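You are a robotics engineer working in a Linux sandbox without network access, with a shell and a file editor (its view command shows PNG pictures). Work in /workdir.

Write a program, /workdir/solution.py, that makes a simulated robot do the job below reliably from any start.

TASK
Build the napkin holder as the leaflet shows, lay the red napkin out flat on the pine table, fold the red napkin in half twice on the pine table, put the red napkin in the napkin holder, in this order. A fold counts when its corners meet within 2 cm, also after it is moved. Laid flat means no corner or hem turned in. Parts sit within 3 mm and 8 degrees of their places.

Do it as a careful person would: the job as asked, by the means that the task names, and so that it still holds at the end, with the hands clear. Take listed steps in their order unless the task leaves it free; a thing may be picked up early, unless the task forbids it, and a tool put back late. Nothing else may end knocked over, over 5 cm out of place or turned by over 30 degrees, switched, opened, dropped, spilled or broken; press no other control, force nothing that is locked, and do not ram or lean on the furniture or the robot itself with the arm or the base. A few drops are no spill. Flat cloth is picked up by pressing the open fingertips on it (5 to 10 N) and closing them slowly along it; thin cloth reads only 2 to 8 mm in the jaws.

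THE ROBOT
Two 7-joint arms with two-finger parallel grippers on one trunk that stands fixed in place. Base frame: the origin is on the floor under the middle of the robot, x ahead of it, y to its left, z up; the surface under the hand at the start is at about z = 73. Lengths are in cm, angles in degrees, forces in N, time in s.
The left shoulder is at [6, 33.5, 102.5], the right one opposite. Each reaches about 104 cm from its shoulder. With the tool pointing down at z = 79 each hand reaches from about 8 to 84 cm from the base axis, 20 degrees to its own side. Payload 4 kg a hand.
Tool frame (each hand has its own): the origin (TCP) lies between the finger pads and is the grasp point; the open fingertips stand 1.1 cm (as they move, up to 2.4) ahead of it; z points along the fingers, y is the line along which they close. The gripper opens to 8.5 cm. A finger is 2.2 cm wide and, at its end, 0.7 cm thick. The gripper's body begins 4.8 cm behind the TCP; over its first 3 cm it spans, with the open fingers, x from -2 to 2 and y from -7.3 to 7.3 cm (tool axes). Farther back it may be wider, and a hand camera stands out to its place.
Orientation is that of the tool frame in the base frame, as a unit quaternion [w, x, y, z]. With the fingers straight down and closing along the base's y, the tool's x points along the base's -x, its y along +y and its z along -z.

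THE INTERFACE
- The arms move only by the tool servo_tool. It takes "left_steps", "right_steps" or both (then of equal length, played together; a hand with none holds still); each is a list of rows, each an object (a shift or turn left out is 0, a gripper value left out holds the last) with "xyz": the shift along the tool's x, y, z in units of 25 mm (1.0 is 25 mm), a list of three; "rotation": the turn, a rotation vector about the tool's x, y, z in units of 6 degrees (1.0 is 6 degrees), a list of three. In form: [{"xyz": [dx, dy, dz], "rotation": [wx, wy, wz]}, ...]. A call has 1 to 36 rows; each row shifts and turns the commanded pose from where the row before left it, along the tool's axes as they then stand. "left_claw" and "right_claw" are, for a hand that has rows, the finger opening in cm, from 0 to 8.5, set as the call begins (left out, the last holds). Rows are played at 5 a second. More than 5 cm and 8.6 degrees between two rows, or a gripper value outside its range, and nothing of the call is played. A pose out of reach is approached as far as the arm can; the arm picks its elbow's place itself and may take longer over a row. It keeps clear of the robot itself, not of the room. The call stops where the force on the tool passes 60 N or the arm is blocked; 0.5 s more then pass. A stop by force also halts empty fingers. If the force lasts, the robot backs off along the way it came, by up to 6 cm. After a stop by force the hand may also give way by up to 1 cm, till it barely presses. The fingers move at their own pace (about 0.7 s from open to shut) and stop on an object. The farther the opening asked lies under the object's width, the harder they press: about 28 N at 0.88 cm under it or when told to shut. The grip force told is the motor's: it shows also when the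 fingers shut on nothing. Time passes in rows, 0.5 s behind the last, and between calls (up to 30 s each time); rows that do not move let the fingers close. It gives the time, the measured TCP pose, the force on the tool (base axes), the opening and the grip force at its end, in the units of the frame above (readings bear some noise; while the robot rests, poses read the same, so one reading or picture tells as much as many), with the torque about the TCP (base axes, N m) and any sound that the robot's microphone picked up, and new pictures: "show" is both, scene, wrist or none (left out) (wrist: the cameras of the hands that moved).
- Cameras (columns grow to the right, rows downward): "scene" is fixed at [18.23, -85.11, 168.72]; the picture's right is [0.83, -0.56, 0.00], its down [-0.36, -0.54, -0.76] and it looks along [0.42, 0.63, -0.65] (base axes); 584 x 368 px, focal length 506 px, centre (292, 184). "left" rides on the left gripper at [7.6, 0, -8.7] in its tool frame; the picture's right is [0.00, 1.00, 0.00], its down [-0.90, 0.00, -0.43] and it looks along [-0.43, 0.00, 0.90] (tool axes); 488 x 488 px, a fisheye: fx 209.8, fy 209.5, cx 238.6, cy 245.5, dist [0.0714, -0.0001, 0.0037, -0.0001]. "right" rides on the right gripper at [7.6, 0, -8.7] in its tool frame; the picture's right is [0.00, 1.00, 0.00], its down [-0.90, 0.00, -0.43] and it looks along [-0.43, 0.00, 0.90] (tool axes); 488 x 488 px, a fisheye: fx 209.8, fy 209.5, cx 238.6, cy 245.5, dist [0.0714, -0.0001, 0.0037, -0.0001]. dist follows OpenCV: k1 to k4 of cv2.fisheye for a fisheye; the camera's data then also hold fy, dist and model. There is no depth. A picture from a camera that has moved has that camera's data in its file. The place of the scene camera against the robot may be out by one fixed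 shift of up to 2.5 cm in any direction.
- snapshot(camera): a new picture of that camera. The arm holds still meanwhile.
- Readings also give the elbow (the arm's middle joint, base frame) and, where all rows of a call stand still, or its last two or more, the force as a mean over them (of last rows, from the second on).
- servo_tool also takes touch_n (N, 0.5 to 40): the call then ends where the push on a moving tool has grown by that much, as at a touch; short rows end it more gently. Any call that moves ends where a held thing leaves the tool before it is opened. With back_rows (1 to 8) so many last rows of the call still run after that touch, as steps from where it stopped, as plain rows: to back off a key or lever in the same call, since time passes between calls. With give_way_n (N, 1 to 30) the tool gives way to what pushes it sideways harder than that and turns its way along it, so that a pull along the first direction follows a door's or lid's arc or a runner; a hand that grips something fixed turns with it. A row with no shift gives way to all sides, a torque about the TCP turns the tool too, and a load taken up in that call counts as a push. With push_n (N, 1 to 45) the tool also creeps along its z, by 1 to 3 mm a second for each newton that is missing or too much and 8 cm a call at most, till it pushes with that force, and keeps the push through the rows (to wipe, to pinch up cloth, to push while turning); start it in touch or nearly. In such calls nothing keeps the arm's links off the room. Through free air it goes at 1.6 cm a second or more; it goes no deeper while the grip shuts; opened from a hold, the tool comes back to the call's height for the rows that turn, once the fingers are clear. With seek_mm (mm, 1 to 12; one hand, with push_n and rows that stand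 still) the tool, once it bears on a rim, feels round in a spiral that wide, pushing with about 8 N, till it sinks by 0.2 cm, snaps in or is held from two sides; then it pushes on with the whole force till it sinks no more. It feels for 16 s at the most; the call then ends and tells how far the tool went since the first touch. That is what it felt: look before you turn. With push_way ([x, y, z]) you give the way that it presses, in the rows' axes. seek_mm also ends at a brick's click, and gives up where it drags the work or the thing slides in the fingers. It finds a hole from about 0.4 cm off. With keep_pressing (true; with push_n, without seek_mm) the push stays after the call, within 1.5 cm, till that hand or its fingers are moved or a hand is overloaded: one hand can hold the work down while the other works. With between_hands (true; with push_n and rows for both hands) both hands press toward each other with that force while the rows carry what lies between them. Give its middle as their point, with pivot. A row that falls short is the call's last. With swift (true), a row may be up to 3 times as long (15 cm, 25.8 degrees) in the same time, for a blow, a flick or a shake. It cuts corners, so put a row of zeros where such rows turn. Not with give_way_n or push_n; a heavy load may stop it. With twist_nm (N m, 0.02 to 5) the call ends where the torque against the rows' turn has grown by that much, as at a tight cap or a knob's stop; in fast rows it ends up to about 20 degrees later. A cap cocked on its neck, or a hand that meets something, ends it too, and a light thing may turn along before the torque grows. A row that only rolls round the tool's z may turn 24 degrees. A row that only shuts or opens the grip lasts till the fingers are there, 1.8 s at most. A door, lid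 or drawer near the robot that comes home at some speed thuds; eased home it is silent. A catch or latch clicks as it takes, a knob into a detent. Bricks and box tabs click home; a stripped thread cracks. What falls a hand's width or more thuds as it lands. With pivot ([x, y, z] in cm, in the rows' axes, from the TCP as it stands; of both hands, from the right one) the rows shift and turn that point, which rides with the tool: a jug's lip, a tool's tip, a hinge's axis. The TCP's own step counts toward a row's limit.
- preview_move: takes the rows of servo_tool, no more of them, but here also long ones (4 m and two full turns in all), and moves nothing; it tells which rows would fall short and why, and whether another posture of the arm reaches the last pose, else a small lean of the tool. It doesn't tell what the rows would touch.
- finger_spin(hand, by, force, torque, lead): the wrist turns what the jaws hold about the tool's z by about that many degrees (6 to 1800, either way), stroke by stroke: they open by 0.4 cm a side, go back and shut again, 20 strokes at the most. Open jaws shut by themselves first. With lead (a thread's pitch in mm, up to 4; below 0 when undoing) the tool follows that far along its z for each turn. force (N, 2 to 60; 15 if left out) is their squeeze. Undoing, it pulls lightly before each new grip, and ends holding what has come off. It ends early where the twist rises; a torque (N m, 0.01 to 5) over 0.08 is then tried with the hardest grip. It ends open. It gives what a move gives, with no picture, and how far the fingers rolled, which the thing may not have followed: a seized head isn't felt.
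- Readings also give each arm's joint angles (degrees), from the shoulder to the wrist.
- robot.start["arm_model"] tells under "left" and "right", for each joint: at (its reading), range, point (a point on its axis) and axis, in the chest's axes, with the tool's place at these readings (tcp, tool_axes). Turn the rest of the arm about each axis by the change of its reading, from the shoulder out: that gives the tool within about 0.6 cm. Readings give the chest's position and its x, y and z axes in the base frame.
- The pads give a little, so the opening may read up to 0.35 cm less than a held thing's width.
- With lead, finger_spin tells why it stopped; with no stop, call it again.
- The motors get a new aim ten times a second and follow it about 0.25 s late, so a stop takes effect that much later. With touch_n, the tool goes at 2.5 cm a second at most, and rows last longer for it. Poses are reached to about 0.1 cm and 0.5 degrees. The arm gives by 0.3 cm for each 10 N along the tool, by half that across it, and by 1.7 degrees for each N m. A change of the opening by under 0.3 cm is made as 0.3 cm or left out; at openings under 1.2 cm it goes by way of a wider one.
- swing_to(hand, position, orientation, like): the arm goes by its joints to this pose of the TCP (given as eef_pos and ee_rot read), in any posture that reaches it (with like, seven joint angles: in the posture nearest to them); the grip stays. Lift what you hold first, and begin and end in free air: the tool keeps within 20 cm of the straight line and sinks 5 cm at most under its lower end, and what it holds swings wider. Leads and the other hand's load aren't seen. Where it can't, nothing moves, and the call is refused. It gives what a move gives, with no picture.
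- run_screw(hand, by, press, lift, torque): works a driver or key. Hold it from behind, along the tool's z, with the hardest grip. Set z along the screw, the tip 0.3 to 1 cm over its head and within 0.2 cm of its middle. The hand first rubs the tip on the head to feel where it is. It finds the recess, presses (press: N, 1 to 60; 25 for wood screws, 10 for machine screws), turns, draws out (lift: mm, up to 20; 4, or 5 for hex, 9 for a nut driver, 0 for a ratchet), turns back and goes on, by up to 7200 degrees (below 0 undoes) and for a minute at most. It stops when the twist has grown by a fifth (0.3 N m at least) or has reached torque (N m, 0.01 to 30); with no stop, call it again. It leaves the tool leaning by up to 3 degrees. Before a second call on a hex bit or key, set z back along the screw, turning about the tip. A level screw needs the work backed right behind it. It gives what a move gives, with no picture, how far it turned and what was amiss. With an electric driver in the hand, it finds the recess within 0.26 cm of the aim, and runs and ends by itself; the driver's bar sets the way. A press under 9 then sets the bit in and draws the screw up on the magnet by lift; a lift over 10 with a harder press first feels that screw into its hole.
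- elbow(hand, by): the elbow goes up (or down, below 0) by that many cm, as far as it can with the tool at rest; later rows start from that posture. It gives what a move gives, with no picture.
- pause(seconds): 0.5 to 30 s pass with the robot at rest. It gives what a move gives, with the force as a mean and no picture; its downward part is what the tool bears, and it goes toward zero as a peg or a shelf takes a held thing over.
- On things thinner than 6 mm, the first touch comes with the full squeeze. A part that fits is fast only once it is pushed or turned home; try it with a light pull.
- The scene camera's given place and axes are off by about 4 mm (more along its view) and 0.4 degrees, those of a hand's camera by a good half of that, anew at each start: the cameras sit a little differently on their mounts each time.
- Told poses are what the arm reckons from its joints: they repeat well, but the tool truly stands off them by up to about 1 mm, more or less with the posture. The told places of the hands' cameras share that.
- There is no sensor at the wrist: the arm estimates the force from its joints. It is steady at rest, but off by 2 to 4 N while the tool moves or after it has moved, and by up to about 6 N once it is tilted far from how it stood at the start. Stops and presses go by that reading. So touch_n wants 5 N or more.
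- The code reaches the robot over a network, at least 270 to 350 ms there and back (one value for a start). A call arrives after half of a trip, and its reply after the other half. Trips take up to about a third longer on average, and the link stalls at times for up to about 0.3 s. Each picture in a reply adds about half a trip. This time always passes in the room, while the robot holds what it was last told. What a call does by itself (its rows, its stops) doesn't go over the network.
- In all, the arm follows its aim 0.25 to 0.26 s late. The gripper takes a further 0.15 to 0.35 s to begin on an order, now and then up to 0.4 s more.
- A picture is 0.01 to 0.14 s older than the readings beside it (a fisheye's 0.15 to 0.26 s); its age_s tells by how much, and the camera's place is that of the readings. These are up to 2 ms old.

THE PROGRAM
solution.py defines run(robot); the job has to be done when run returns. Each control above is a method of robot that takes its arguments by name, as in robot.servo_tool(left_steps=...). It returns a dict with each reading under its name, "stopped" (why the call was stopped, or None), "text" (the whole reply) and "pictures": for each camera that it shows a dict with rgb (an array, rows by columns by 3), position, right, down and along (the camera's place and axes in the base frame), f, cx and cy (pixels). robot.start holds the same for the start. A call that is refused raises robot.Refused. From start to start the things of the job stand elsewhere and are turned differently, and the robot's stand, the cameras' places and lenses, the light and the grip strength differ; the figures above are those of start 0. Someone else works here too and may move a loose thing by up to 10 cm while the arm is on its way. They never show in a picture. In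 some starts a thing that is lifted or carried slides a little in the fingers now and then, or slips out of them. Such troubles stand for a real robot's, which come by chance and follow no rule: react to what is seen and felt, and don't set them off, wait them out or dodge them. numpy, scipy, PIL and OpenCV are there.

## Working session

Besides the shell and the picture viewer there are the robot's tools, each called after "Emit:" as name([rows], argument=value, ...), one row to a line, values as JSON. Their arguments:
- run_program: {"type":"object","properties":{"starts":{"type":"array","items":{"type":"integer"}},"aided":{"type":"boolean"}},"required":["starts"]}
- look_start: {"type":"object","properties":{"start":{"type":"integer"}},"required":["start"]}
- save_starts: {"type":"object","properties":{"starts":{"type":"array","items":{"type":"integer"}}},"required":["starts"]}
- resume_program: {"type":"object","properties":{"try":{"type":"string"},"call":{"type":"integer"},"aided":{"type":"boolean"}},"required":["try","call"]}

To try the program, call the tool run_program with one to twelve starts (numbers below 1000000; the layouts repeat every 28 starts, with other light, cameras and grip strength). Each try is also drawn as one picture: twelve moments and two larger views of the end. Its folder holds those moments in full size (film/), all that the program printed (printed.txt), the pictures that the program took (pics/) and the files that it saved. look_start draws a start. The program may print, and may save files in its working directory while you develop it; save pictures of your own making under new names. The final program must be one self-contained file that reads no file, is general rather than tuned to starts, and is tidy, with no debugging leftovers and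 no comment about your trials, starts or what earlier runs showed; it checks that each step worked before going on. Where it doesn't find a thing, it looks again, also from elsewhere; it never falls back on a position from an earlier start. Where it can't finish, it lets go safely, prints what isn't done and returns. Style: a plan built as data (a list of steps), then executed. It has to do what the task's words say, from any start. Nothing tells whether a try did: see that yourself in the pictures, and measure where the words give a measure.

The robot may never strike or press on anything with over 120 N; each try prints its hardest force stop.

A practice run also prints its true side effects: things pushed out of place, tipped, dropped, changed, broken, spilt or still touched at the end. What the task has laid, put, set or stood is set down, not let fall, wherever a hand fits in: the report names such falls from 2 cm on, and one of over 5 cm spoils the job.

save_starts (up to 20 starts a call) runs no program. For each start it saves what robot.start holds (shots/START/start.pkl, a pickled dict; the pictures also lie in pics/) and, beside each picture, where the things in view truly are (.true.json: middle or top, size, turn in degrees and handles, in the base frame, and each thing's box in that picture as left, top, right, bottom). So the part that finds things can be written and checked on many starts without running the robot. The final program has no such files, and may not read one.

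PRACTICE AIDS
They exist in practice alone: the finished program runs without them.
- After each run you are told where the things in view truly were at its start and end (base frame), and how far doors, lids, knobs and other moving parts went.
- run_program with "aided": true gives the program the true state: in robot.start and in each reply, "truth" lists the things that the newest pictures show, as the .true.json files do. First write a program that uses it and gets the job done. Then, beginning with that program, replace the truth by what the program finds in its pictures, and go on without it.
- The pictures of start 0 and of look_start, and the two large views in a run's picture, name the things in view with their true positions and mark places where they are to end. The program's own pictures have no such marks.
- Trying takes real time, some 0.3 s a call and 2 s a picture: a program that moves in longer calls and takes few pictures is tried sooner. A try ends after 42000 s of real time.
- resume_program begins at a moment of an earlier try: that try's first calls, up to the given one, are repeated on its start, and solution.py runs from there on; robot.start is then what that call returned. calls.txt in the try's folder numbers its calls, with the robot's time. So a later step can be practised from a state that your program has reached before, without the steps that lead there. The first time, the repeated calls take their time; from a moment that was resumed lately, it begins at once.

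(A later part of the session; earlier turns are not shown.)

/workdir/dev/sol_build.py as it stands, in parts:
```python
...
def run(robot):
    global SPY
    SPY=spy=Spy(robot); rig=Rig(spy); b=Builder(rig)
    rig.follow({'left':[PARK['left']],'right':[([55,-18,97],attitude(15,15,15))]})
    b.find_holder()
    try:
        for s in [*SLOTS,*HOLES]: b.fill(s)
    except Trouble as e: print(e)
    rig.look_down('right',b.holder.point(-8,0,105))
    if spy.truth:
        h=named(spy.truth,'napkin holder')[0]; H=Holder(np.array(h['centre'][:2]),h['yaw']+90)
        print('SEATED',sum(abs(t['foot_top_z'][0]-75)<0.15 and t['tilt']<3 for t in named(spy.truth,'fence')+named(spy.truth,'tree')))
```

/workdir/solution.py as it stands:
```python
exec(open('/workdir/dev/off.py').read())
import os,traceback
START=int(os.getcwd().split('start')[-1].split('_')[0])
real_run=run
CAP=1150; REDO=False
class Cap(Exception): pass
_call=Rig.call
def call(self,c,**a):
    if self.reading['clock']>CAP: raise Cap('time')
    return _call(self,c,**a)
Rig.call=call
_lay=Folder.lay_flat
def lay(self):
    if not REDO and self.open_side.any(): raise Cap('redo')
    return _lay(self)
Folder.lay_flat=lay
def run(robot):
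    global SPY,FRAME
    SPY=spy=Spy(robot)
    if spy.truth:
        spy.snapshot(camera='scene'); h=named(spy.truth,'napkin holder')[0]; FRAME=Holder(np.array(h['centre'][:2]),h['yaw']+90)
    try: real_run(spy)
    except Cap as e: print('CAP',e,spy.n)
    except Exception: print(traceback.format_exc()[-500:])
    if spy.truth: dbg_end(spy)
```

```bash
cd /workdir && grep -n "^SLOTS\|^HOLES" src/*.py && cat dev/dv.py | head -80 && sed -e "s/for s in \[\*SLOTS,\*HOLES\]/for s in ['back']/" dev/sol_build.py > dev/sol_back.py && sed -i "s/    rig.follow({'left':\[PARK\['left'\]\].*/    pass/; s/    b.find_holder()/    b.begin()/" dev/sol_back.py && cat dev/sol_back.py && cp dev/sol_back.py solution.py
```

```text
src/d_holder.py:11:SLOTS = {"back": (1, 0), "left": (0, 1), "right": (0, -1)}
src/d_holder.py:12:HOLES = {"back left": (1, 1), "back right": (1, -1), "front left": (-1, 1), "front right": (-1, -1)}
# development helpers: loads the sources, logs every call to log.txt
import glob, time, pickle
for _f in sorted(glob.glob('/workdir/src/*.py')): exec(compile(open(_f).read(),_f,'exec'))
class Spy:
    def __init__(s,robot):
        s._r=robot; s.start=robot.start; s.Refused=robot.Refused; s.truth=robot.start.get('truth'); s.n=0; s.t0=time.time(); s.f=open('log.txt','w')
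        for c in HANDS:
            if c not in s.start['pictures']: s.start['pictures'][c]=s.snapshot(camera=c)['pictures'][c]
    def say(s,*a): print(*a,file=s.f,flush=True)
    def things(s,name): return [t for t in s.truth or [] if name in t['name']]
    def nap(s): return s.things('red napkin')[0]
    def corners(s): return np.array(s.nap()['own_corners'])
    def __getattr__(s,name):
        def f(**kw):
            r=getattr(s._r,name)(**kw); s.n+=1
            if r.get('truth'):
                names={t['name'] for t in r['truth']}
                s.truth=r['truth']+[t for t in s.truth or [] if t['name'] not in names]
            hs=[h for h in HANDS if h+'_steps' in kw or kw.get('hand')==h]
            o={k:(len(v) if k.endswith('steps') else np.round(v,2).tolist() if not isinstance(v,(str,bool)) else v) for k,v in kw.items()}
            if 'left_eef_pos' in r: s.reading=r
            if 'clock' in r:
                s.say(s.n,name[:5],o,'t',r['clock'],'real',round(time.time()-s.t0),(r['stopped'] or '')[:90],*[f"| {h[0]} {r[h+'_eef_pos']} w {r[h+'_width']} g {r[h+'_grip_force']} F {r[h+'_contact_force']} T {r[h+'_ft_torque']} j {np.round(r[h+'_joint angles']).astype(int).tolist()}" for h in hs],*['## '+l[:200] for l in r['text'].split('\n') if not l.startswith(('clock','left_','right_','chest','left joints allow','right joints allow','stopped in row'))])
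            else: s.say(s.n,name,o,r['text'][:200])
            if r['pictures']:
                s.last=r['pictures']
                for c,p in r['pictures'].items():
                    if c!='scene' and 'left_eef_pos' in r:
                        w,x,y,z=r[c+'_ee_rot']; p['tool']=(np.array(r[c+'_eef_pos']),Rotation.from_quat([x,y,z,w]).as_matrix()); p['opening']=r[c+'_width']
                pickle.dump((r['pictures'],r.get('truth')),open(f'pic_{s.n:03d}.pkl','wb'))
            return r
        return f
def shot(spy,cam='scene',tag=''):
    r=spy.snapshot(camera=cam)
    if spy.things('red napkin'):
        c=spy.corners(); d=lambda a,b:round(norm(c[a]-c[b]),1)
        print(spy.n,tag,c.tolist(),spy.nap()['lies_open'],'top',spy.nap()['top_z'],'sides',d(0,1),d(1,2),d(2,3),d(3,0),'diag',d(0,2),d(1,3))
    return r['pictures'][cam]
SPY=None
def dbg(*a):
    if SPY: SPY.say('   >>',*a)
def top(v,mid,half=24,cell=0.1,z=73.1):
    return np.clip(v.sample(v.rgb,Grid(mid,half,cell).points(z)),0,255).astype(np.uint8)[::-1,::-1,::-1].copy()
def _P(xy): return tuple(int(round(x)) for x in (LAST['n']-LAST['g'].cells(xy))[::-1])
LAST={}
def draw(sp,v,half=24,mid=None,truth=None,tag=''):
    mid=sp.middle if mid is None else mid
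    g=Grid(mid,half,0.125); im=top(v,mid,half,0.125); LAST.update(g=g,n=g.shape[0]-1,im=im); P=_P
    for c in sp.points:
        col=(0,255,0) if c.plain>0.4 else (255,200,0)
        if c.plain>0.08: cv2.putText(im,f'{c.plain:.2f}',P(c.point(-2,-2)),0,0.45,col,1)
    for k,c in enumerate(truth if truth is not None else []): cv2.circle(im,P(c),2,(255,0,0),-1); cv2.putText(im,str(k),P(c),0,0.45,(255,255,255),1)
    a,b=sp.shortfall(); cv2.putText(im,f'{tag} {sp.area/SIDE**2:.2f} s{norm(a-b):.1f}',(4,16),0,0.55,(255,255,255),2)
    return im
def dbg_look(sp,v):
    if not SPY or sp.area<30: return
    np.save('mount.npy',v.mount)
    t=SPY.things('red napkin'); c=SPY.corners() if t else None
    im=draw(sp,v,truth=c,tag=f"{SPY.n} {t[0]['lies_open'] if t else ''}"); LAST['f']=f'top_{SPY.n:03d}.png'; cv2.imwrite(LAST['f'],im)
    if t:
        d=lambda a,b:round(norm(c[a]-c[b]),1)
        dbg('look',SPY.n,t[0]['lies_open'],'top',t[0]['top_z'],'err',corner_errors(c),'box',np.round(sp.lengths,1),np.round(sp.dents,1),'short',round(norm(np.subtract(*sp.shortfall())),1))
def dbg_pair(pair):
    if not SPY: return
    for h in pair: cv2.line(LAST['im'],_P(h.point-1.75*h.closing),_P(h.point+1.75*h.closing),(0,255,255),2)
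    cv2.imwrite(LAST['f'],LAST['im'])
def dev_builder(rig,spy,built=False):
    b=Builder(rig); rig.call('snapshot',camera='scene'); h=[t for t in spy.truth if t['name']=='napkin holder' and 'centre' in t][0]
    b.holder=b.frame=Holder(np.array(h['centre'][:2]),h['yaw']+90)
    if not built: rig.follow({'right':[PARK['right']]}); b.find_holder('left')
    b.filled=[*SLOTS,*HOLES]; globals()['FRAME']=b.frame
    return b
def dbg_scene(tag):
    if not SPY or not SPY.truth: return
    SPY.snapshot(camera='scene'); r=SPY.reading; c=SPY.corners(); o=[]
    for h in HANDS:
        w,x,y,z=r[h+'_ee_rot']; R=Rotation.from_quat([x,y,z,w]).as_matrix(); l=(c-r[h+'_eef_pos'])@R-(0,0,2.45); k=np.linalg.norm(l,axis=1).argmin(); o+=[int(k),np.round(l[k],1).tolist()]
    dbg(tag,SPY.n,*o,'z',c[:,2].tolist())
def corner_errors(c):
    """each corner's distance from the square that the best three (or two) fit"""
exec(open('/workdir/dev/off.py').read())
def run(robot):
    global SPY
    SPY=spy=Spy(robot); rig=Rig(spy); b=Builder(rig)
    pass
    b.begin()
    try:
        for s in ['back']: b.fill(s)
    except Trouble as e: print(e)
    rig.look_down('right',b.holder.point(-8,0,105))
    if spy.truth:
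        h=named(spy.truth,'napkin holder')[0]; H=Holder(np.array(h['centre'][:2]),h['yaw']+90)
        print('SEATED',sum(abs(t['foot_top_z'][0]-75)<0.15 and t['tilt']<3 for t in named(spy.truth,'fence')+named(spy.truth,'tree')))
```

Emit:
run_program(starts=[1112,1084,1086,1105,1111,20], aided=true)

```text
start 1112: the program ran to its end; ended at 400 s after 177 calls; force stops 0; side effects: none; picture: runs/073_start1112/film.png
truly, at the start (base frame, cm): napkin holder middle [70.7, -9.8, 75.0], turned -85.0 degrees; long picket fence middle [86.6, -38.8, 76.3], turned 105.0 degrees; long picket fence middle [67.6, -37.8, 76.3], turned -160.0 degrees; long picket fence middle [76.3, -38.6, 76.3], turned 77.0 degrees; turned green tree middle [71.8, -29.2, 77.4], turned 150.0 degrees; turned green tree middle [70.4, -46.4, 76.2], turned 39.0 degrees; turned green tree middle [58.2, -28.2, 77.4], turned -66.0 degrees; turned green tree middle [55.6, -37.8, 76.2], turned 157.0 degrees; red napkin middle [76.3, 32.7, 74.6], its own corners [[79.4, 35.7, 73.1], [82.3, 28.3, 73.9], [74.1, 24.1, 73.1], [70.3, 44.3, 73.1]], 32% lying open; pine table top [69.5, -31.3, 73.0], turned -85.0 degrees; napkin holder top [70.7, -9.8, 75.8], turned -85.0 degrees; brown project board middle [71.5, -18.1, 73.6], turned -85.0 degrees
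truly, at the end (base frame, cm): napkin holder middle [73.2, -9.4, 75.0], turned -88.0 degrees; long picket fence middle [69.6, -13.4, 77.9], turned -165.0 degrees; long picket fence middle [84.4, -9.1, 77.1], turned -88.0 degrees; long picket fence middle [70.2, -5.2, 77.9], turned 28.0 degrees; turned green tree middle [71.9, -29.2, 77.4], turned 150.0 degrees; turned green tree middle [70.4, -46.4, 76.2], turned 39.0 degrees; turned green tree middle [58.2, -28.2, 77.4], turned -66.0 degrees; turned green tree middle [55.6, -37.8, 76.2], turned 157.0 degrees; red napkin middle [76.3, 32.7, 74.6], its own corners [[79.4, 35.7, 73.1], [82.3, 28.3, 73.9], [74.1, 24.1, 73.1], [70.3, 44.3, 73.1]], 32% lying open; pine table top [69.5, -31.3, 73.0], turned -85.0 degrees; napkin holder top [73.2, -9.4, 75.8], turned -88.0 degrees; brown project board middle [71.5, -18.1, 73.6], turned -85.0 degrees; napkin holder leaflet middle [97.8, -15.7, 86.3], turned -85.0 degrees; carton leaflet middle [65.6, 75.1, 86.3], turned -85.0 degrees
no fence can be brought to the back socket
SEATED 1

start 1084: the program ran to its end; ended at 108 s after 44 calls; force stops 0; side effects: none; picture: runs/073_start1084/film.png
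truly, at the start (base frame, cm): napkin holder middle [70.7, -9.8, 75.0], turned -85.0 degrees; long picket fence middle [86.6, -38.8, 76.3], turned 105.0 degrees; long picket fence middle [67.6, -37.8, 76.3], turned -160.0 degrees; long picket fence middle [76.3, -38.6, 76.3], turned 77.0 degrees; turned green tree middle [71.8, -29.2, 77.4], turned 150.0 degrees; turned green tree middle [70.4, -46.4, 76.2], turned 39.0 degrees; turned green tree middle [58.2, -28.2, 77.4], turned -66.0 degrees; turned green tree middle [55.6, -37.8, 76.2], turned 157.0 degrees; red napkin middle [76.3, 32.7, 74.6], its own corners [[79.4, 35.7, 73.1], [82.3, 28.3, 73.9], [74.1, 24.1, 73.1], [70.3, 44.3, 73.1]], 32% lying open; pine table top [69.5, -31.3, 73.0], turned -85.0 degrees; napkin holder top [70.7, -9.8, 75.8], turned -85.0 degrees; brown project board middle [71.5, -18.1, 73.6], turned -85.0 degrees
truly, at the end (base frame, cm): napkin holder middle [67.6, -10.4, 75.0], turned -85.0 degrees; long picket fence middle [86.6, -38.8, 76.3], turned 105.0 degrees; long picket fence middle [78.8, -9.5, 77.1], turned -85.0 degrees; long picket fence middle [76.3, -38.6, 76.3], turned 77.0 degrees; turned green tree middle [71.8, -29.2, 77.4], turned 150.0 degrees; turned green tree middle [70.4, -46.4, 76.2], turned 39.0 degrees; turned green tree middle [58.2, -28.2, 77.4], turned -66.0 degrees; turned green tree middle [55.6, -37.8, 76.2], turned 157.0 degrees; red napkin middle [76.3, 32.7, 74.6], its own corners [[79.4, 35.7, 73.1], [82.3, 28.3, 73.9], [74.1, 24.1, 73.1], [70.3, 44.3, 73.1]], 32% lying open; pine table top [69.5, -31.3, 73.0], turned -85.0 degrees; napkin holder top [67.6, -10.4, 75.8], turned -85.0 degrees; brown project board middle [71.5, -18.1, 73.6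], turned -85.0 degrees; carton leaflet middle [65.6, 75.1, 86.3], turned -85.0 degrees; napkin holder leaflet middle [97.8, -15.7, 86.3], turned -85.0 degrees
SEATED 1

start 1086: the program ran to its end; ended at 110 s after 46 calls; force stops 0; side effects: none; picture: runs/073_start1086/film.png
truly, at the start (base frame, cm): napkin holder middle [72.1, -11.5, 75.0], turned -94.0 degrees; long picket fence middle [66.9, -38.8, 76.3], turned 118.0 degrees; long picket fence middle [78.9, -30.6, 76.3], turned -1.0 degrees; long picket fence middle [76.9, -46.9, 73.6], turned 162.0 degrees; turned green tree middle [73.8, -35.1, 77.4], turned -111.0 degrees; turned green tree middle [66.1, -46.8, 76.2], turned 56.0 degrees; turned green tree middle [54.0, -23.2, 76.2], turned 72.0 degrees; turned green tree middle [50.8, -31.0, 76.2], turned -42.0 degrees; red napkin middle [88.5, 22.4, 74.4], its own corners [[91.2, 25.4, 73.0], [95.7, 18.2, 73.4], [91.0, 9.9, 73.3], [78.3, 32.1, 73.2]], 34% lying open; pine table top [67.3, -32.5, 73.0], turned -94.0 degrees; napkin holder top [72.1, -11.5, 75.8], turned -94.0 degrees; brown project board middle [71.4, -19.8, 73.6], turned -94.0 degrees
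truly, at the end (base frame, cm): napkin holder middle [70.8, -11.6, 75.0], turned -95.0 degrees; long picket fence middle [66.9, -38.8, 76.3], turned 118.0 degrees; long picket fence middle [82.0, -12.6, 77.1], turned 85.0 degrees; long picket fence middle [76.9, -46.9, 73.6], turned 162.0 degrees; turned green tree middle [73.8, -35.1, 77.4], turned -111.0 degrees; turned green tree middle [66.1, -46.8, 76.2], turned 56.0 degrees; turned green tree middle [54.0, -23.2, 76.2], turned 72.0 degrees; turned green tree middle [50.8, -31.0, 76.2], turned -42.0 degrees; red napkin middle [88.5, 22.4, 74.4], its own corners [[91.2, 25.4, 73.0], [95.7, 18.2, 73.4], [91.0, 9.9, 73.3], [78.3, 32.1, 73.2]], 34% lying open; pine table top [67.3, -32.5, 73.0], turned -94.0 degrees; napkin holder top [70.8, -11.6, 75.8], turned -95.0 degrees; brown project board middle [71.4, -19.8, 73.6], turned -94.0 degrees; napkin holder leaflet middle [97.8, -21.8, 86.3], turned -94.0 degrees
SEATED 1

start 1105: the program ran to its end; ended at 112 s after 44 calls; force stops 0; side effects: none; picture: runs/073_start1105/film.png
truly, at the start (base frame, cm): napkin holder middle [68.1, 1.0, 75.0], turned -86.0 degrees; long picket fence middle [82.3, -20.7, 76.3], turned -86.0 degrees; long picket fence middle [77.1, -21.1, 76.3], turned -86.0 degrees; long picket fence middle [74.5, -25.5, 76.3], turned 94.0 degrees; turned green tree middle [65.5, -20.2, 77.4], turned -90.0 degrees; turned green tree middle [67.0, -34.7, 76.2], turned 32.0 degrees; turned green tree middle [49.7, -24.0, 76.2], turned 84.0 degrees; turned green tree middle [55.5, -24.8, 77.4], turned -120.0 degrees; red napkin middle [73.9, 31.5, 74.4], its own corners [[77.2, 34.8, 73.1], [81.8, 27.8, 73.8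], [73.1, 17.2, 73.2], [64.8, 41.3, 73.1]], 36% lying open; pine table top [66.6, -20.4, 73.0], turned -86.0 degrees; napkin holder top [68.1, 1.0, 75.8], turned -86.0 degrees; brown project board middle [68.7, -7.2, 73.6], turned -86.0 degrees
truly, at the end (base frame, cm): napkin holder middle [66.5, 0.8, 75.0], turned -86.0 degrees; long picket fence middle [82.3, -20.7, 76.3], turned -86.0 degrees; long picket fence middle [77.1, -21.1, 76.3], turned -86.0 degrees; long picket fence middle [77.7, 1.6, 77.1], turned 94.0 degrees; turned green tree middle [65.5, -20.2, 77.4], turned -90.0 degrees; turned green tree middle [67.0, -34.7, 76.2], turned 32.0 degrees; turned green tree middle [49.7, -24.0, 76.2], turned 84.0 degrees; turned green tree middle [55.5, -24.8, 77.4], turned -120.0 degrees; red napkin middle [73.9, 31.5, 74.4], its own corners [[77.2, 34.8, 73.1], [81.8, 27.8, 73.8], [73.1, 17.2, 73.2], [64.8, 41.3, 73.1]], 36% lying open; pine table top [66.6, -20.4, 73.0], turned -86.0 degrees; napkin holder top [66.5, 0.8, 75.8], turned -86.0 degrees; brown project board middle [68.7, -7.2, 73.6], turned -86.0 degrees; napkin holder leaflet middle [95.1, -5.2, 86.3], turned -86.0 degrees
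SEATED 1

start 1111: the program ran to its end; ended at 110 s after 44 calls; force stops 0; side effects: none; picture: runs/073_start1111/film.png
truly, at the start (base frame, cm): napkin holder middle [68.5, -1.5, 75.0], turned -87.0 degrees; long picket fence middle [82.2, -23.5, 76.3], turned -87.0 degrees; long picket fence middle [77.0, -23.8, 76.3], turned -87.0 degrees; long picket fence middle [73.2, -33.8, 75.1], turned 0.0 degrees; turned green tree middle [65.5, -21.0, 77.4], turned -87.0 degrees; turned green tree middle [64.3, -33.9, 76.2], turned 134.0 degrees; turned green tree middle [51.3, -27.3, 76.2], turned -95.0 degrees; turned green tree middle [57.6, -18.8, 77.4], turned -12.0 degrees; red napkin middle [72.5, 39.8, 74.7], its own corners [[76.0, 42.2, 73.0], [76.9, 34.1, 73.8], [66.6, 25.5, 73.1], [68.0, 51.7, 73.1]], 33% lying open; pine table top [66.5, -22.9, 73.0], turned -87.0 degrees; napkin holder top [68.5, -1.5, 75.8], turned -87.0 degrees; brown project board middle [68.9, -9.8, 73.6], turned -87.0 degrees
truly, at the end (base frame, cm): napkin holder middle [67.3, -1.4, 75.0], turned -87.0 degrees; long picket fence middle [82.2, -23.5, 76.3], turned -87.0 degrees; long picket fence middle [77.0, -23.8, 76.3], turned -87.0 degrees; long picket fence middle [78.5, -0.9, 77.1], turned 93.0 degrees; turned green tree middle [65.5, -21.0, 77.4], turned -87.0 degrees; turned green tree middle [64.3, -33.9, 76.2], turned 134.0 degrees; turned green tree middle [51.3, -27.3, 76.2], turned -95.0 degrees; turned green tree middle [57.6, -18.8, 77.4], turned -12.0 degrees; red napkin middle [72.5, 39.8, 74.7], its own corners [[76.0, 42.2, 73.0], [76.9, 34.1, 73.8], [66.6, 25.5, 73.1], [68.0, 51.7, 73.1]], 33% lying open; pine table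 top [66.5, -22.9, 73.0], turned -87.0 degrees; napkin holder top [67.3, -1.4, 75.8], turned -87.0 degrees; brown project board middle [68.9, -9.8, 73.6], turned -87.0 degrees; napkin holder leaflet middle [95.4, -4.8, 86.3], turned -86.0 degrees
SEATED 1

start 20: the program ran to its end; ended at 109 s after 44 calls; force stops 0; side effects: none; picture: runs/073_start20/film.png
truly, at the start (base frame, cm): napkin holder middle [70.7, -9.8, 75.0], turned -85.0 degrees; long picket fence middle [86.6, -38.8, 76.3], turned 105.0 degrees; long picket fence middle [67.6, -37.8, 76.3], turned -160.0 degrees; long picket fence middle [76.3, -38.6, 76.3], turned 77.0 degrees; turned green tree middle [71.8, -29.2, 77.4], turned 150.0 degrees; turned green tree middle [70.3, -46.4, 76.2], turned 39.0 degrees; turned green tree middle [58.2, -28.2, 77.4], turned -66.0 degrees; turned green tree middle [55.6, -37.8, 76.2], turned 157.0 degrees; red napkin middle [76.3, 32.7, 74.6], its own corners [[79.4, 35.7, 73.1], [82.3, 28.3, 73.9], [74.1, 24.1, 73.1], [70.4, 44.3, 73.1]], 32% lying open; pine table top [69.5, -31.3, 73.0], turned -85.0 degrees; napkin holder top [70.7, -9.8, 75.8], turned -85.0 degrees
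truly, at the end (base frame, cm): napkin holder middle [67.6, -10.3, 75.0], turned -85.0 degrees; long picket fence middle [86.6, -38.8, 76.3], turned 105.0 degrees; long picket fence middle [78.8, -9.4, 77.1], turned -85.0 degrees; long picket fence middle [76.3, -38.6, 76.3], turned 77.0 degrees; turned green tree middle [71.8, -29.2, 77.4], turned 150.0 degrees; turned green tree middle [70.3, -46.4, 76.2], turned 39.0 degrees; turned green tree middle [58.2, -28.2, 77.4], turned -66.0 degrees; turned green tree middle [55.6, -37.8, 76.2], turned 157.0 degrees; red napkin middle [76.3, 32.7, 74.6], its own corners [[79.4, 35.7, 73.1], [82.3, 28.3, 73.9], [74.1, 24.1, 73.1], [70.4, 44.3, 73.1]], 32% lying open; pine table top [69.5, -31.3, 73.0], turned -85.0 degrees; napkin holder top [67.6, -10.3, 75.8], turned -85.0 degrees; brown project board middle [71.5, -18.1, 73.6], turned -85.0 degrees; carton leaflet middle [65.6, 75.1, 86.3], turned -85.0 degrees; napkin holder leaflet middle [97.8, -15.7, 86.3], turned -85.0 degrees
SEATED 1
```

```bash
cd /workdir && grep -h ">> inserted" runs/073_start{1084,1086,1105,1111,20}/log.txt; echo; grep -n ">>" runs/073_start1112/log.txt | cut -c1-230 | head -70
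```

```text
   >> inserted drawn 3.2 [ 0.01 -0.01 -0.04] None
   >> inserted drawn 1.2 [ 0.04 -0.04 -0.02] None
   >> inserted drawn 1.6 [0.07 0.06 0.  ] None
   >> inserted drawn 1.0 [ 0.01  0.02 -0.02] None
   >> inserted drawn 3.2 [0.04 0.07 0.  ] None

8:   >> find holder 0.92 [ 0.02 -0.01  0.13  0.11 -0.09 -0.08] [70.73 -9.77]
16:   >> find holder 0.96 [ 0.15 -0.06 -0.21 -0.07  0.21  0.12] [70.78 -9.78]
25:   >> survey [0.1, 0.1, -0.0] y0 t0/0 m0.88 [-0.0, 0.1, 0.0] y0 t0/0 m0.85 [0.2, 0.0, 0.0] y0 t0/0 m0.83 [0.0, 0.1, 0.0] y0 t0/0 m0.77 [0.0, 0.1, 0.0] y0 t0/0 m0.82 [0.1, 0.1, 0.0] y0 t0/0 m0.77 [0.3, 0.0, 0.0] y0 t0/0 m0.66
26:   >> back lean 20 3.1 0 0 0 -11
31:   >> close [0.1, 0.1, 0.0] y0 t0/0 m0.90
39:   >> level rise 0.02
42:   >> holder [0.04 0.01 0.03] 0.87
46:   >> inserted drawn 3.4 [0.06 0.04 0.  ] None
53:   >> inspect 0.86
54:   >> stands back [0.38 0.17 0.  ] 0.46 9 0.5
61:   >> survey [-0.0, -0.1, 0.0] y0 t0/0 m0.85 [0.1, 0.0, 0.0] y0 t0/0 m0.79 [0.2, -0.2, 0.0] y1 t0/0 m0.82 [0.0, 0.3, 0.4] y3 t6/0 m0.76 [0.1, 0.1, 0.5] y1 t6/0 m0.65
62:   >> back lean 40 3.1 0 -1 0 -5
67:   >> close [0.1, 0.1, 0.8] y-0 t0/0 m0.53
76:   >> survey [0.1, 0.1, 0.0] y0 t0/0 m0.88 [-0.0, 0.1, 0.0] y0 t0/0 m0.86 [0.1, 0.1, -0.0] y0 t0/0 m0.85 [0.2, 0.1, 0.0] y0 t0/0 m0.79 [0.2, 0.1, 0.0] y-0 t0/0 m0.78 [0.2, 0.1, 0.0] y-0 t0/0 m0.75 [0.2, 0.2, 0.8] y0 t0/0 m0.41
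77:   >> back lean 20 3.1 0 0 0 -5
82:   >> close [0.1, 0.0, 0.0] y0 t0/0 m0.81
90:   >> level rise 0.0
93:   >> holder [ 0.07 -0.02  0.02] 0.75
97:   >> inserted drawn 0.0 [ 0.05 -0.04  0.79] None
102:   >> level rise -0.04
105:   >> holder [-0.47  0.23 -0.83] 0.36
110:   >> find holder 0.93 [ 0.15 -0.06 -0.21 -0.07  0.21  0.12] [ 68.86 -10.05]
114:   >> level rise 0.0
117:   >> holder [ 0.07 -0.02  0.05] 0.87
121:   >> inserted drawn 1.2 [ 0.55 -0.09  0.79] None
126:   >> level rise -0.02
129:   >> holder [-0.09  0.14 -0.86] 0.34
134:   >> find holder 0.92 [ 0.15 -0.06 -0.21 -0.07  0.21  0.12] [70.39 -9.84]
140:   >> back lean 40 3.1 0 0 0 -10
145:   >> close [-0.1, 0.0, -0.0] y-1 t0/0 m0.75
158:   >> survey [0.1, 0.1, -0.0] y0 t0/0 m0.91 [-0.0, -0.0, 0.0] y0 t0/0 m0.85 [0.1, 0.1, 0.0] y0 t0/0 m0.57 [0.1, -0.1, 0.0] y0 t0/0 m0.50 [0.2, -0.0, 0.0] y2 t0/0 m0.74 [0.3, 0.1, -0.0] y-1 t0/0 m0.61 [0.2, 0.1, 0.8] y0 t0/0 m0
159:   >> back lean 30 3.1 180 10 0 -9
164:   >> close [0.1, 0.1, 0.0] y-0 t0/0 m0.78
172:   >> level rise 0.08
175:   >> holder [0.1  0.05 0.06] 0.93
179:   >> inserted drawn 2.2 [ 0.52 -0.2   0.79] None
184:   >> level rise -0.01
187:   >> holder [-0.47  0.07 -0.87] 0.38
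192:   >> find holder 0.93 [ 0.15 -0.06 -0.21 -0.07  0.21  0.12] [71.76 -9.64]
196:   >> level rise -0.01
199:   >> holder [0.1  0.   0.03] 0.94
202:   >> inserted drawn 3.2 [ 0.67 -0.07  0.77] fell short
207:   >> level rise -0.02
210:   >> holder [-0.13  0.16 -0.56] 0.37
215:   >> find holder 0.89 [ 0.15 -0.06 -0.21 -0.07  0.21  0.12] [73.2  -9.43]
```

```bash
cd /workdir && cat src/c_view.py src/e_parts.py; sed -n 44,56p runs/073_start1112/log.txt | cut -c1-200
```

```text
# ---------------------------------------------------------------- pictures

def disc(radius):
    return cv2.getStructuringElement(cv2.MORPH_ELLIPSE, (2 * radius + 1,) * 2)


def told_pose(picture):
    left, _, right = np.linalg.svd(np.column_stack([picture[key] for key in ("right", "down", "along")]))
    return np.asarray(picture["position"], float), left @ right


class View:
    """A hand camera's picture. `mount` corrects the camera's told place (cm) and axes (degrees)."""

    def __init__(self, picture, tool, opening, mount):
        self.picture, self.tool, self.opening = picture, tool, opening
        self.rgb = np.asarray(picture["rgb"], np.float32)
        self.focal = np.array([picture["f"], picture["fy"]])
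        self.centre = np.array([picture["cx"], picture["cy"]])
        self.distortion = np.asarray(picture["dist"], float)
        self.set_mount(mount)

    @cached_property
    def shade(self):
        return np.log(self.rgb.mean(-1) + 20)

    @cached_property
    def clear(self):
        """1 where the picture shows the room, 0 where it shows the gripper or the lens's dark rim."""
        p, R = self.tool
        pixels = np.stack(np.indices(self.rgb.shape[:2])[::-1], -1)[::2, ::2]
        origin, rays = (self.origin - p) @ R, self.rays(pixels) @ R
        clear = np.linalg.norm(pixels - self.centre, axis=-1) < 1.15 * self.focal[0]
        for x in (1.4, 0.0, -1.1):
            crossings = origin + rays * ((x - origin[0]) / np.minimum(rays[..., :1], -1e-3))
            clear &= gripper_gaps(crossings, gripper_boxes(self.opening)) > 0.3
        return cv2.resize(clear.astype(np.float32), self.rgb.shape[1::-1])

    @cached_property
    def logs(self):
        return np.log(cv2.GaussianBlur(self.rgb, (0, 0), 0.7) + 8).transpose(2, 0, 1)

    @cached_property
    def redness(self):
        """About 1 on the red cloth, about 0 on wood and on white."""
        red, green, blue = np.log(self.rgb + 8).transpose(2, 0, 1)
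        return cv2.GaussianBlur(red - 2 * green + blue, (0, 0), 0.6)

    @cached_property
    def any_green(self):
        red, green, blue = self.logs
        tint = green - 0.75 * red - 0.25 * blue - 0.1 * np.maximum(green - 4.4, -0.7)
        return np.clip((tint - 0.04) / 0.14, 0, 1) * (self.clear > 0.5)

    @cached_property
    def green(self):
        """How green each pixel is, leaving out patches too large to be trees."""
        count, labels, boxes, middles = cv2.connectedComponentsWithStats(np.uint8(self.any_green > 0.3))
        scale = np.linalg.norm(self.on_level(middles, TABLE_Z + 3) - self.origin, axis=1) / self.focal[0]
        cloth = (boxes[:, cv2.CC_STAT_AREA] * scale ** 2 > 45) & (np.arange(count) > 0)
        return self.any_green * (1 - cv2.dilate(np.uint8(cloth[labels]), disc(4)))

    @cached_property
    def true_red(self):
        """The red channel's logarithm, with overexposed wood made as red as the rest of the wood."""
        red, green, blue = self.logs
        seen, yellow = self.clear > 0.5, np.clip((green - blue - 0.04) / 0.05, 0, 1)
        tops = (np.clip((c - max(np.percentile(c[seen], 99.5), 5.4) + 0.055) / 0.03, 0, 1) for c in (red, green))
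        full_red, full_green = (cv2.dilate(np.float32(top), disc(1)) * yellow for top in tops)
        wood = seen & (full_red == 0) & (red > 4.6) & (red - blue > 0.2)
        green = green + full_green * np.maximum(blue + np.median(np.r_[(green - blue)[wood], 0.28]) - green, 0)
        return red + full_red * np.maximum(green + np.median(np.r_[(red - green)[wood], 0.2]) - red, 0)

    @cached_property
    def white(self):
        """How far each pixel stands out, in blue against red, from the wood and the board round it."""
        red, blue, seen = self.true_red, self.logs[2], self.clear > 0.5
        tint = np.float32(blue - red + 0.15 * np.minimum(red, np.percentile(red[seen], 40)))
        usable = (cv2.dilate(self.any_green, disc(1)) < 0.6) & seen
        smooth = cv2.GaussianBlur(tint, (0, 0), 1.5)
        crest = cv2.dilate(np.where(usable, smooth, np.float32(-9)), disc(7))
        ground = np.where(usable, cv2.erode(crest, disc(7)), np.float32(9))
        ground = cv2.dilate(cv2.erode(ground, disc(30)), disc(30))
        # A narrow strip of the board is told from white by the wider board and the whiter fence near it.
        board = ndimage.maximum_filter(np.where(usable & (ground < 9), ground, -9), 111)
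        whitest = ndimage.maximum_filter(np.where(cv2.erode(np.uint8(usable), disc(4)), smooth, -9), 45)
        ground = np.maximum(ground, np.minimum(board, whitest - 0.31))
        return np.clip((tint - ground - 0.03) / np.clip(crest - ground - 0.05, 0.13, 0.18), 0, 1) * usable

    def set_mount(self, mount):
        self.mount = mount
        origin, axes = told_pose(self.picture)
        self.origin, self.axes = origin + axes @ mount[:3], axes @ rotation(mount[3:])

    def project(self, points):
        local = (np.asarray(points, float) - self.origin) @ self.axes
        radius = np.maximum(np.hypot(local[..., 0], local[..., 1]), 1e-9)
        angle = np.arctan2(radius, local[..., 2])
        bent = angle * np.polyval(np.r_[self.distortion[::-1], 1.0], angle * angle)
        return local[..., :2] * (bent / radius)[..., None] * self.focal + self.centre

    def rays(self, pixels):
        flat = (np.asarray(pixels, float) - self.centre) / self.focal
        bent = np.maximum(np.hypot(flat[..., 0], flat[..., 1]), 1e-9)
        angle = bent
        for _ in range(8):
            angle = bent / np.polyval(np.r_[self.distortion[::-1], 1.0], angle * angle)
        local = np.concatenate([flat * (np.sin(angle) / bent)[..., None], np.cos(angle)[..., None]], -1)
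        return local @ self.axes.T

    def on_level(self, pixels, z):
        rays = self.rays(pixels)
        return self.origin + rays * ((z - self.origin[2]) / np.minimum(rays[..., 2], -1e-3))[..., None]

    def sample(self, image, points):
        """The image's values where these points are seen."""
        pixels = self.project(points).astype(np.float32)
        flat = pixels.reshape(-1, 2)
        padded = np.resize(flat, (-(-len(flat) // 1024), 1024, 2))
        values = cv2.remap(image, padded, None, cv2.INTER_LINEAR)
        return values.reshape(-1, *image.shape[2:])[:len(flat)].reshape(pixels.shape[:-1] + image.shape[2:])


class Grid:
    """Square cells on a level plane; rows run along x, columns along y."""

    def __init__(self, middle, half_size, cell):
        self.cell = cell
        self.corner = np.asarray(middle, float)[:2] - half_size
        self.shape = (int(2 * half_size / cell) + 1,) * 2

    def points(self, z):
        xy = self.xy(np.stack(np.indices(self.shape), -1))
        return np.concatenate([xy, np.full(self.shape + (1,), z)], -1)

    def xy(self, cells):
        return self.corner + np.asarray(cells, float) * self.cell

    def cells(self, xy):
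        return (np.asarray(xy, float)[..., :2] - self.corner) / self.cell


# ---------------------------------------------------------------- finding fences and trees

SUPPORTS = (TABLE_Z, 74.2, HOLDER_TOP)
LEVEL_WAYS = np.eye(6)[[0, 1, 5]]


def frustum(*levels):
    return np.array([at(radius * toward(angle), z) for z, radius in levels for angle in range(0, 360, 20)])


@dataclass(eq=False)
class Shape:
    """A part as convex pieces (corners, whether it has the part's colour), z up from the middle of its foot.

    It comes to rest at the tilts and yaws in `rests`. Its outline has to match the pictures by `least` to count as
    seen, and matches that differ by less than `doubt` count as equal.
    """
    name: str
    colour: str
    pieces: list
    rests: list
    doubt: float
    least: float

    @cached_property
    def corners(self):
        return np.concatenate([corners for corners, _ in self.pieces])

    @cached_property
    def body(self):
        """Points spread through the coloured pieces."""
        random = np.random.default_rng(0)
        return np.concatenate([random.dirichlet(np.full(len(corners), 0.4), 80 // len(self.pieces)) @ corners
                               for corners, coloured in self.pieces if coloured])


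FENCE = Shape("fence", "white",
              [(block((x, x + 2.5), (-0.7, 0.7), (0, 1)), True) for x in (-5, -2.5, 0, 2.5)]
              + [(block((x, x + 4.5), (-0.2, 0.2), (2.6, 3.15)), True) for x in (-4.5, 0)]
              + [(np.r_[block((x - 0.43, x + 0.43), (-0.35, 0.35), (1, 3.65)), block([x], (-0.35, 0.35), [4.2])], True)
                 for x in np.arange(-4.5, 5, 1.5)],
              rests=[(0, range(0, 180, 10)), (97, range(0, 360, 15))], doubt=0.025, least=0.48)
TREE = Shape("tree", "green",
             [(frustum((0, 1.2), (2.2, 1.2)), False), (frustum((2.2, 1.6), (3.5, 0.98)), True),
              (frustum((3.5, 1.27), (4.7, 0.66)), True), (frustum((4.7, 0.93), (5.8, 0.32)), True),
              (frustum((5.8, 0.32), (6.4, 0.02)), False)],
             rests=[(0, [0]), (104, range(0, 360, 30))], doubt=0.08, least=0.35)


@dataclass(eq=False)
class Part:
    shape: Shape
    foot: np.ndarray
    axes: np.ndarray
    match: float = 0.0

    def points(self, local):
        return np.asarray(local) @ self.axes.T + self.foot

    @property
    def middle(self):
        return self.points(self.shape.body.mean(0))

    @property
    def bottom(self):
        return self.points(self.shape.corners)[:, 2].min()

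    @property
    def tilt(self):
        return float(np.degrees(np.arccos(np.clip(self.axes[2, 2], -1, 1))))

    def spun(self, angle):
        """The same part with its own axes turned about its z."""
        return Part(self.shape, self.foot, self.axes @ turn(UP, angle), self.match)

    def moved(self, shift, spin=np.zeros(3)):
        """The part shifted, and turned about its middle by a rotation vector."""
        R = rotation(spin)
        return Part(self.shape, self.middle + shift + R @ (self.foot - self.middle), R @ self.axes)


def resting(shape, tilt, yaw, middle, support):
    part = Part(shape, np.zeros(3), turn(UP, yaw) @ turn((1, 0, 0), tilt))
    return part.moved(at(np.asarray(middle)[:2] - part.middle[:2], support - part.bottom))


def silhouette(view, part, corner, size):
    """The part's coloured area as the camera would see it, in a window of the picture."""
    canvas = np.zeros(size[::-1] * 3, np.uint8)
    corners = part.points(part.shape.corners)
    pixels = np.rint(((view.project(corners) - corner) * 3 + 1) * 16).astype(np.int32)
    ends = np.cumsum([len(piece) for piece, _ in part.shape.pieces])
    pieces = zip(np.split(pixels, ends), np.split(corners, ends), part.shape.pieces)
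    for outline, _, (_, coloured) in sorted(pieces, key=lambda piece: -norm(piece[1].mean(0) - view.origin)):
        cv2.fillConvexPoly(canvas, cv2.convexHull(outline), 255 * coloured, shift=4)
    return cv2.resize(canvas, size, interpolation=cv2.INTER_AREA).astype(np.float32) / 255


def hide(view, parts):
    """A copy of the view that isn't trusted where these parts show."""
    size, view = np.array(view.clear.shape[::-1]), copy.copy(view)
    for part in parts:
        view.clear = view.clear * (cv2.dilate(silhouette(view, part, np.zeros(2), size), disc(4)) < 0.5)
    return view


class Window:
    """The piece of a picture round a part, without what other parts explain."""

    def __init__(self, view, part, others):
        pixels = view.project(part.points(part.shape.corners))
        limit = np.array(view.rgb.shape[1::-1])
        self.view, self.corner = view, np.clip(pixels.min(0) - 14, 0, limit - 4).astype(int)
        self.size = np.clip(pixels.max(0) + 14, self.corner + 4, limit).astype(int) - self.corner
        crop = np.s_[self.corner[1]:self.corner[1] + self.size[1], self.corner[0]:self.corner[0] + self.size[0]]
        self.seen, self.weight = getattr(view, part.shape.colour)[crop], view.clear[crop].copy()
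        for other in others:
            if norm(other.middle - part.middle) < 15:
                self.weight *= 1 - cv2.dilate(self.draw(other), disc(1))

    def draw(self, part):
        return silhouette(self.view, part, self.corner, self.size)

    def misses(self, part, blur):
        return cv2.GaussianBlur((self.draw(part) - self.seen) * self.weight, (0, 0), blur).ravel()

    def overlap(self, part):
        """The area that drawing and picture share, and that either covers, close round the part."""
        drawn = self.draw(part)
        near = cv2.dilate(drawn, disc(5)) * self.weight
        return np.array([np.sum(np.minimum(drawn, self.seen) * near), np.sum(np.maximum(drawn, self.seen) * near)])


def fit_part(views, part, others=(), ways=np.eye(6), blurs=(4.0, 2.0, 1.0)):
    """Shifts and turns a part, along `ways` only, till its outline matches the pictures."""
    nudges = np.asarray(ways) * (0.1, 0.1, 0.1, 2, 2, 2)
    for blur in blurs:
        windows = [Window(view, part, others) for view in views]

        def misses(candidate):
            return np.concatenate([window.misses(candidate, blur) for window in windows])

        for _ in range(5):
            now = misses(part)
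            slopes = np.array([misses(part.moved(nudge[:3], nudge[3:])) - now for nudge in nudges])
            step = np.linalg.solve(slopes @ slopes.T + np.eye(len(nudges)) * 0.2 / blur, -slopes @ now)
            trials = [part.moved(*np.split(step @ nudges * scale, 2)) for scale in (1.0, 2.0)]
            costs = [np.sum(misses(trial) ** 2) for trial in trials]
            if min(costs) > 0.998 * np.sum(now ** 2):
                break
            part = trials[int(np.argmin(costs))]
    shared, covered = np.transpose([Window(view, part, others).overlap(part) for view in views])
    seen_twice = min(1.0, 0.6 + 2.5 * np.sort(np.r_[0, shared])[-2] / (shared.max() + 1))
    return Part(part.shape, part.foot, part.axes, float(seen_twice * shared.sum() / (covered.sum() + 30)))


def guesses(views, shape, grid, allowed):
    """Resting poses at which the part's colour fills its body in all pictures, best first."""
    levels, rim = np.arange(TABLE_Z + 0.3, 82.0, 0.6), 24
    volume = []
    for z in levels:
        points = grid.points(z)
        seen, clear = ([view.sample(getattr(view, key), points) for view in views] for key in (shape.colour, "clear"))
        least = np.min(np.where(np.array(clear) > 0.5, seen, 1.0), 0) * np.minimum(np.sum(clear, 0) / 2, 1)
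        volume.append(np.pad(least.astype(np.float32), rim))

    def mean_at(points):
        cells = np.rint(np.c_[(points[:, 2] - levels[0]) / 0.6, points[:, :2] / grid.cell + rim]).astype(int)
        return sum(volume[k][i:i + grid.shape[0], j:j + grid.shape[1]] for k, i, j in cells) / len(cells)

    found = []
    for tilt, yaws in shape.rests:
        scores, poses = [], list(itertools.product(yaws, SUPPORTS))
        for yaw, support in poses:
            body = resting(shape, tilt, 0, (0, 0), support).points(shape.body)
            half = np.abs(body[:, :2]).max(0) + 1.1
            ring = [at(half * toward(a)[:2] / np.abs(toward(a)).max(), body[:, 2].mean()) for a in range(0, 360, 12)]
            scores.append(mean_at(body @ turn(UP, yaw).T) - 0.8 * mean_at(ring @ turn(UP, yaw).T))
        best, which = np.max(scores, 0) * allowed, np.argmax(scores, 0)
        for cell in np.argwhere((best == ndimage.maximum_filter(best, 7)) & (best > 0.12)):
            yaw, support = poses[which[tuple(cell)]]
            found.append((best[tuple(cell)], resting(shape, tilt, yaw, grid.xy(cell), support)))
    return [part for _, part in sorted(found, key=lambda item: -item[0])]


def settle(views, part, others=(), supports=SUPPORTS):
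    """The best fit near a part's pose: at rest on a level surface, unless a free pose matches clearly better."""
    shape = part.shape

    def level_fit(tilt, yaw, support):
        return fit_part(views, resting(shape, tilt, yaw, part.middle, support), others, LEVEL_WAYS)

    lying = shape.rests[1][0]
    yaw = heading(part.axes[:, 2]) + 90 if part.tilt > 45 else heading(part.axes[:, 0])
    fits = [level_fit(lying if part.tilt > 45 else 0, yaw, support) for support in supports]
    if max(fit.match for fit in fits) < 0.8:
        turns = (0, 180) if shape is FENCE else (0, 120, 240)
        poses = [(0, yaw)] + [(lying, yaw + more) for more in turns]
        fits += [level_fit(*pose, support) for pose in poses for support in supports]
    level = max(fits, key=lambda fit: fit.match)
    free = fit_part(views, level, others, blurs=(2.0, 1.0))
    tipped = 3 < abs(free.tilt - level.tilt) < 50 and TABLE_Z - 0.6 < free.bottom < HOLDER_TOP + 0.6
    return free if tipped and free.match > level.match + shape.doubt else level


def find_parts(views, shape, grid, allowed, known=()):
    """The parts of that shape which the pictures show within the allowed cells, the clearest first."""
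    starts = guesses(views, shape, grid, allowed)[:14]
    fits = [fit_part(views, start, known, LEVEL_WAYS, (2.5, 1.2)) for start in starts]
    parts = []
    for fit in sorted(fits, key=lambda fit: -fit.match):
        others = [*parts, *known]
        if fit.match > 0.3 and all(norm(fit.middle - other.middle) > 1.6 for other in others):
            fit = settle(views, fit, others)
            if fit.match > shape.least:
                parts.append(fit)
    return sorted(parts, key=lambda part: -part.match)
37 servo {'right_steps': 17, 'touch_n': 15} t 98.0 real 228  | r [78.3, -9.34, 79.12] w 0.61 g 33.6 F [2.5, -0.6, 0.9] T [0.01, -0.05, -0.06] j [6, 79, -31, 20, 11, 76, 83]
38 servo {'push_n': 8, 'push_way': [-0.34, -0.07, 0.94], 'right_steps': 3} t 99.5 real 234  | r [78.32, -9.34, 79.08] w 0.61 g 34.0 F [-1.4, -1.3, 7.3] T [-0.22, 0.06, -0.23] j [6, 79, -31, 20, 11, 77
   >> inserted drawn 3.4 [0.06 0.04 0.  ] None
39 servo {'right_steps': 4, 'right_claw': 1.81} t 102.0 real 242  | r [78.31, -9.35, 79.08] w 1.79 g 0.0 F [-0.6, -1.3, 1.0] T [-0.01, 0.1, -0.09] j [6, 79, -31, 19, 11, 77, 83]
40 servo {'right_steps': 5} t 104.0 real 246  | r [77.77, -10.36, 85.9] w 1.79 g 0.0 F [-1.0, -1.0, -2.0] T [0.13, 0.03, -0.09] j [6, 74, -31, 18, 10, 83, 82]
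41 servo {'right_steps': 3, 'right_claw': 8.5} t 106.1 real 251  | r [70.1, -14.71, 85.83] w 8.51 g 0.1 F [-1.0, -0.1, 0.3] T [-0.04, -0.08, -0.07] j [-4, 62, -33, 49, 9, 71, 81]
42 snapshot {'camera': 'right'} taken
43 servo {'right_steps': 2, 'right_claw': 8.5} t 108.3 real 255  | r [76.24, -14.26, 85.88] w 8.51 g 0.0 F [-1.3, -0.4, 1.3] T [-0.07, -0.08, -0.07] j [4, 75, -30, 14, 10, 90, 84]
44 snapshot {'camera': 'right'} taken
   >> inspect 0.86
   >> stands back [0.38 0.17 0.  ] 0.46 9 0.5
45 servo {'right_steps': 14, 'right_claw': 8.5} t 113.3 real 266  | r [73.51, -16.57, 89.54] w 8.51 g 0.1 F [-0.3, -2.2, 0.1] T [0.2, 0.13, 0.11] j [10, 49, -7, 61, 7, 54, -3]
46 snapshot {'camera': 'right'} taken
```

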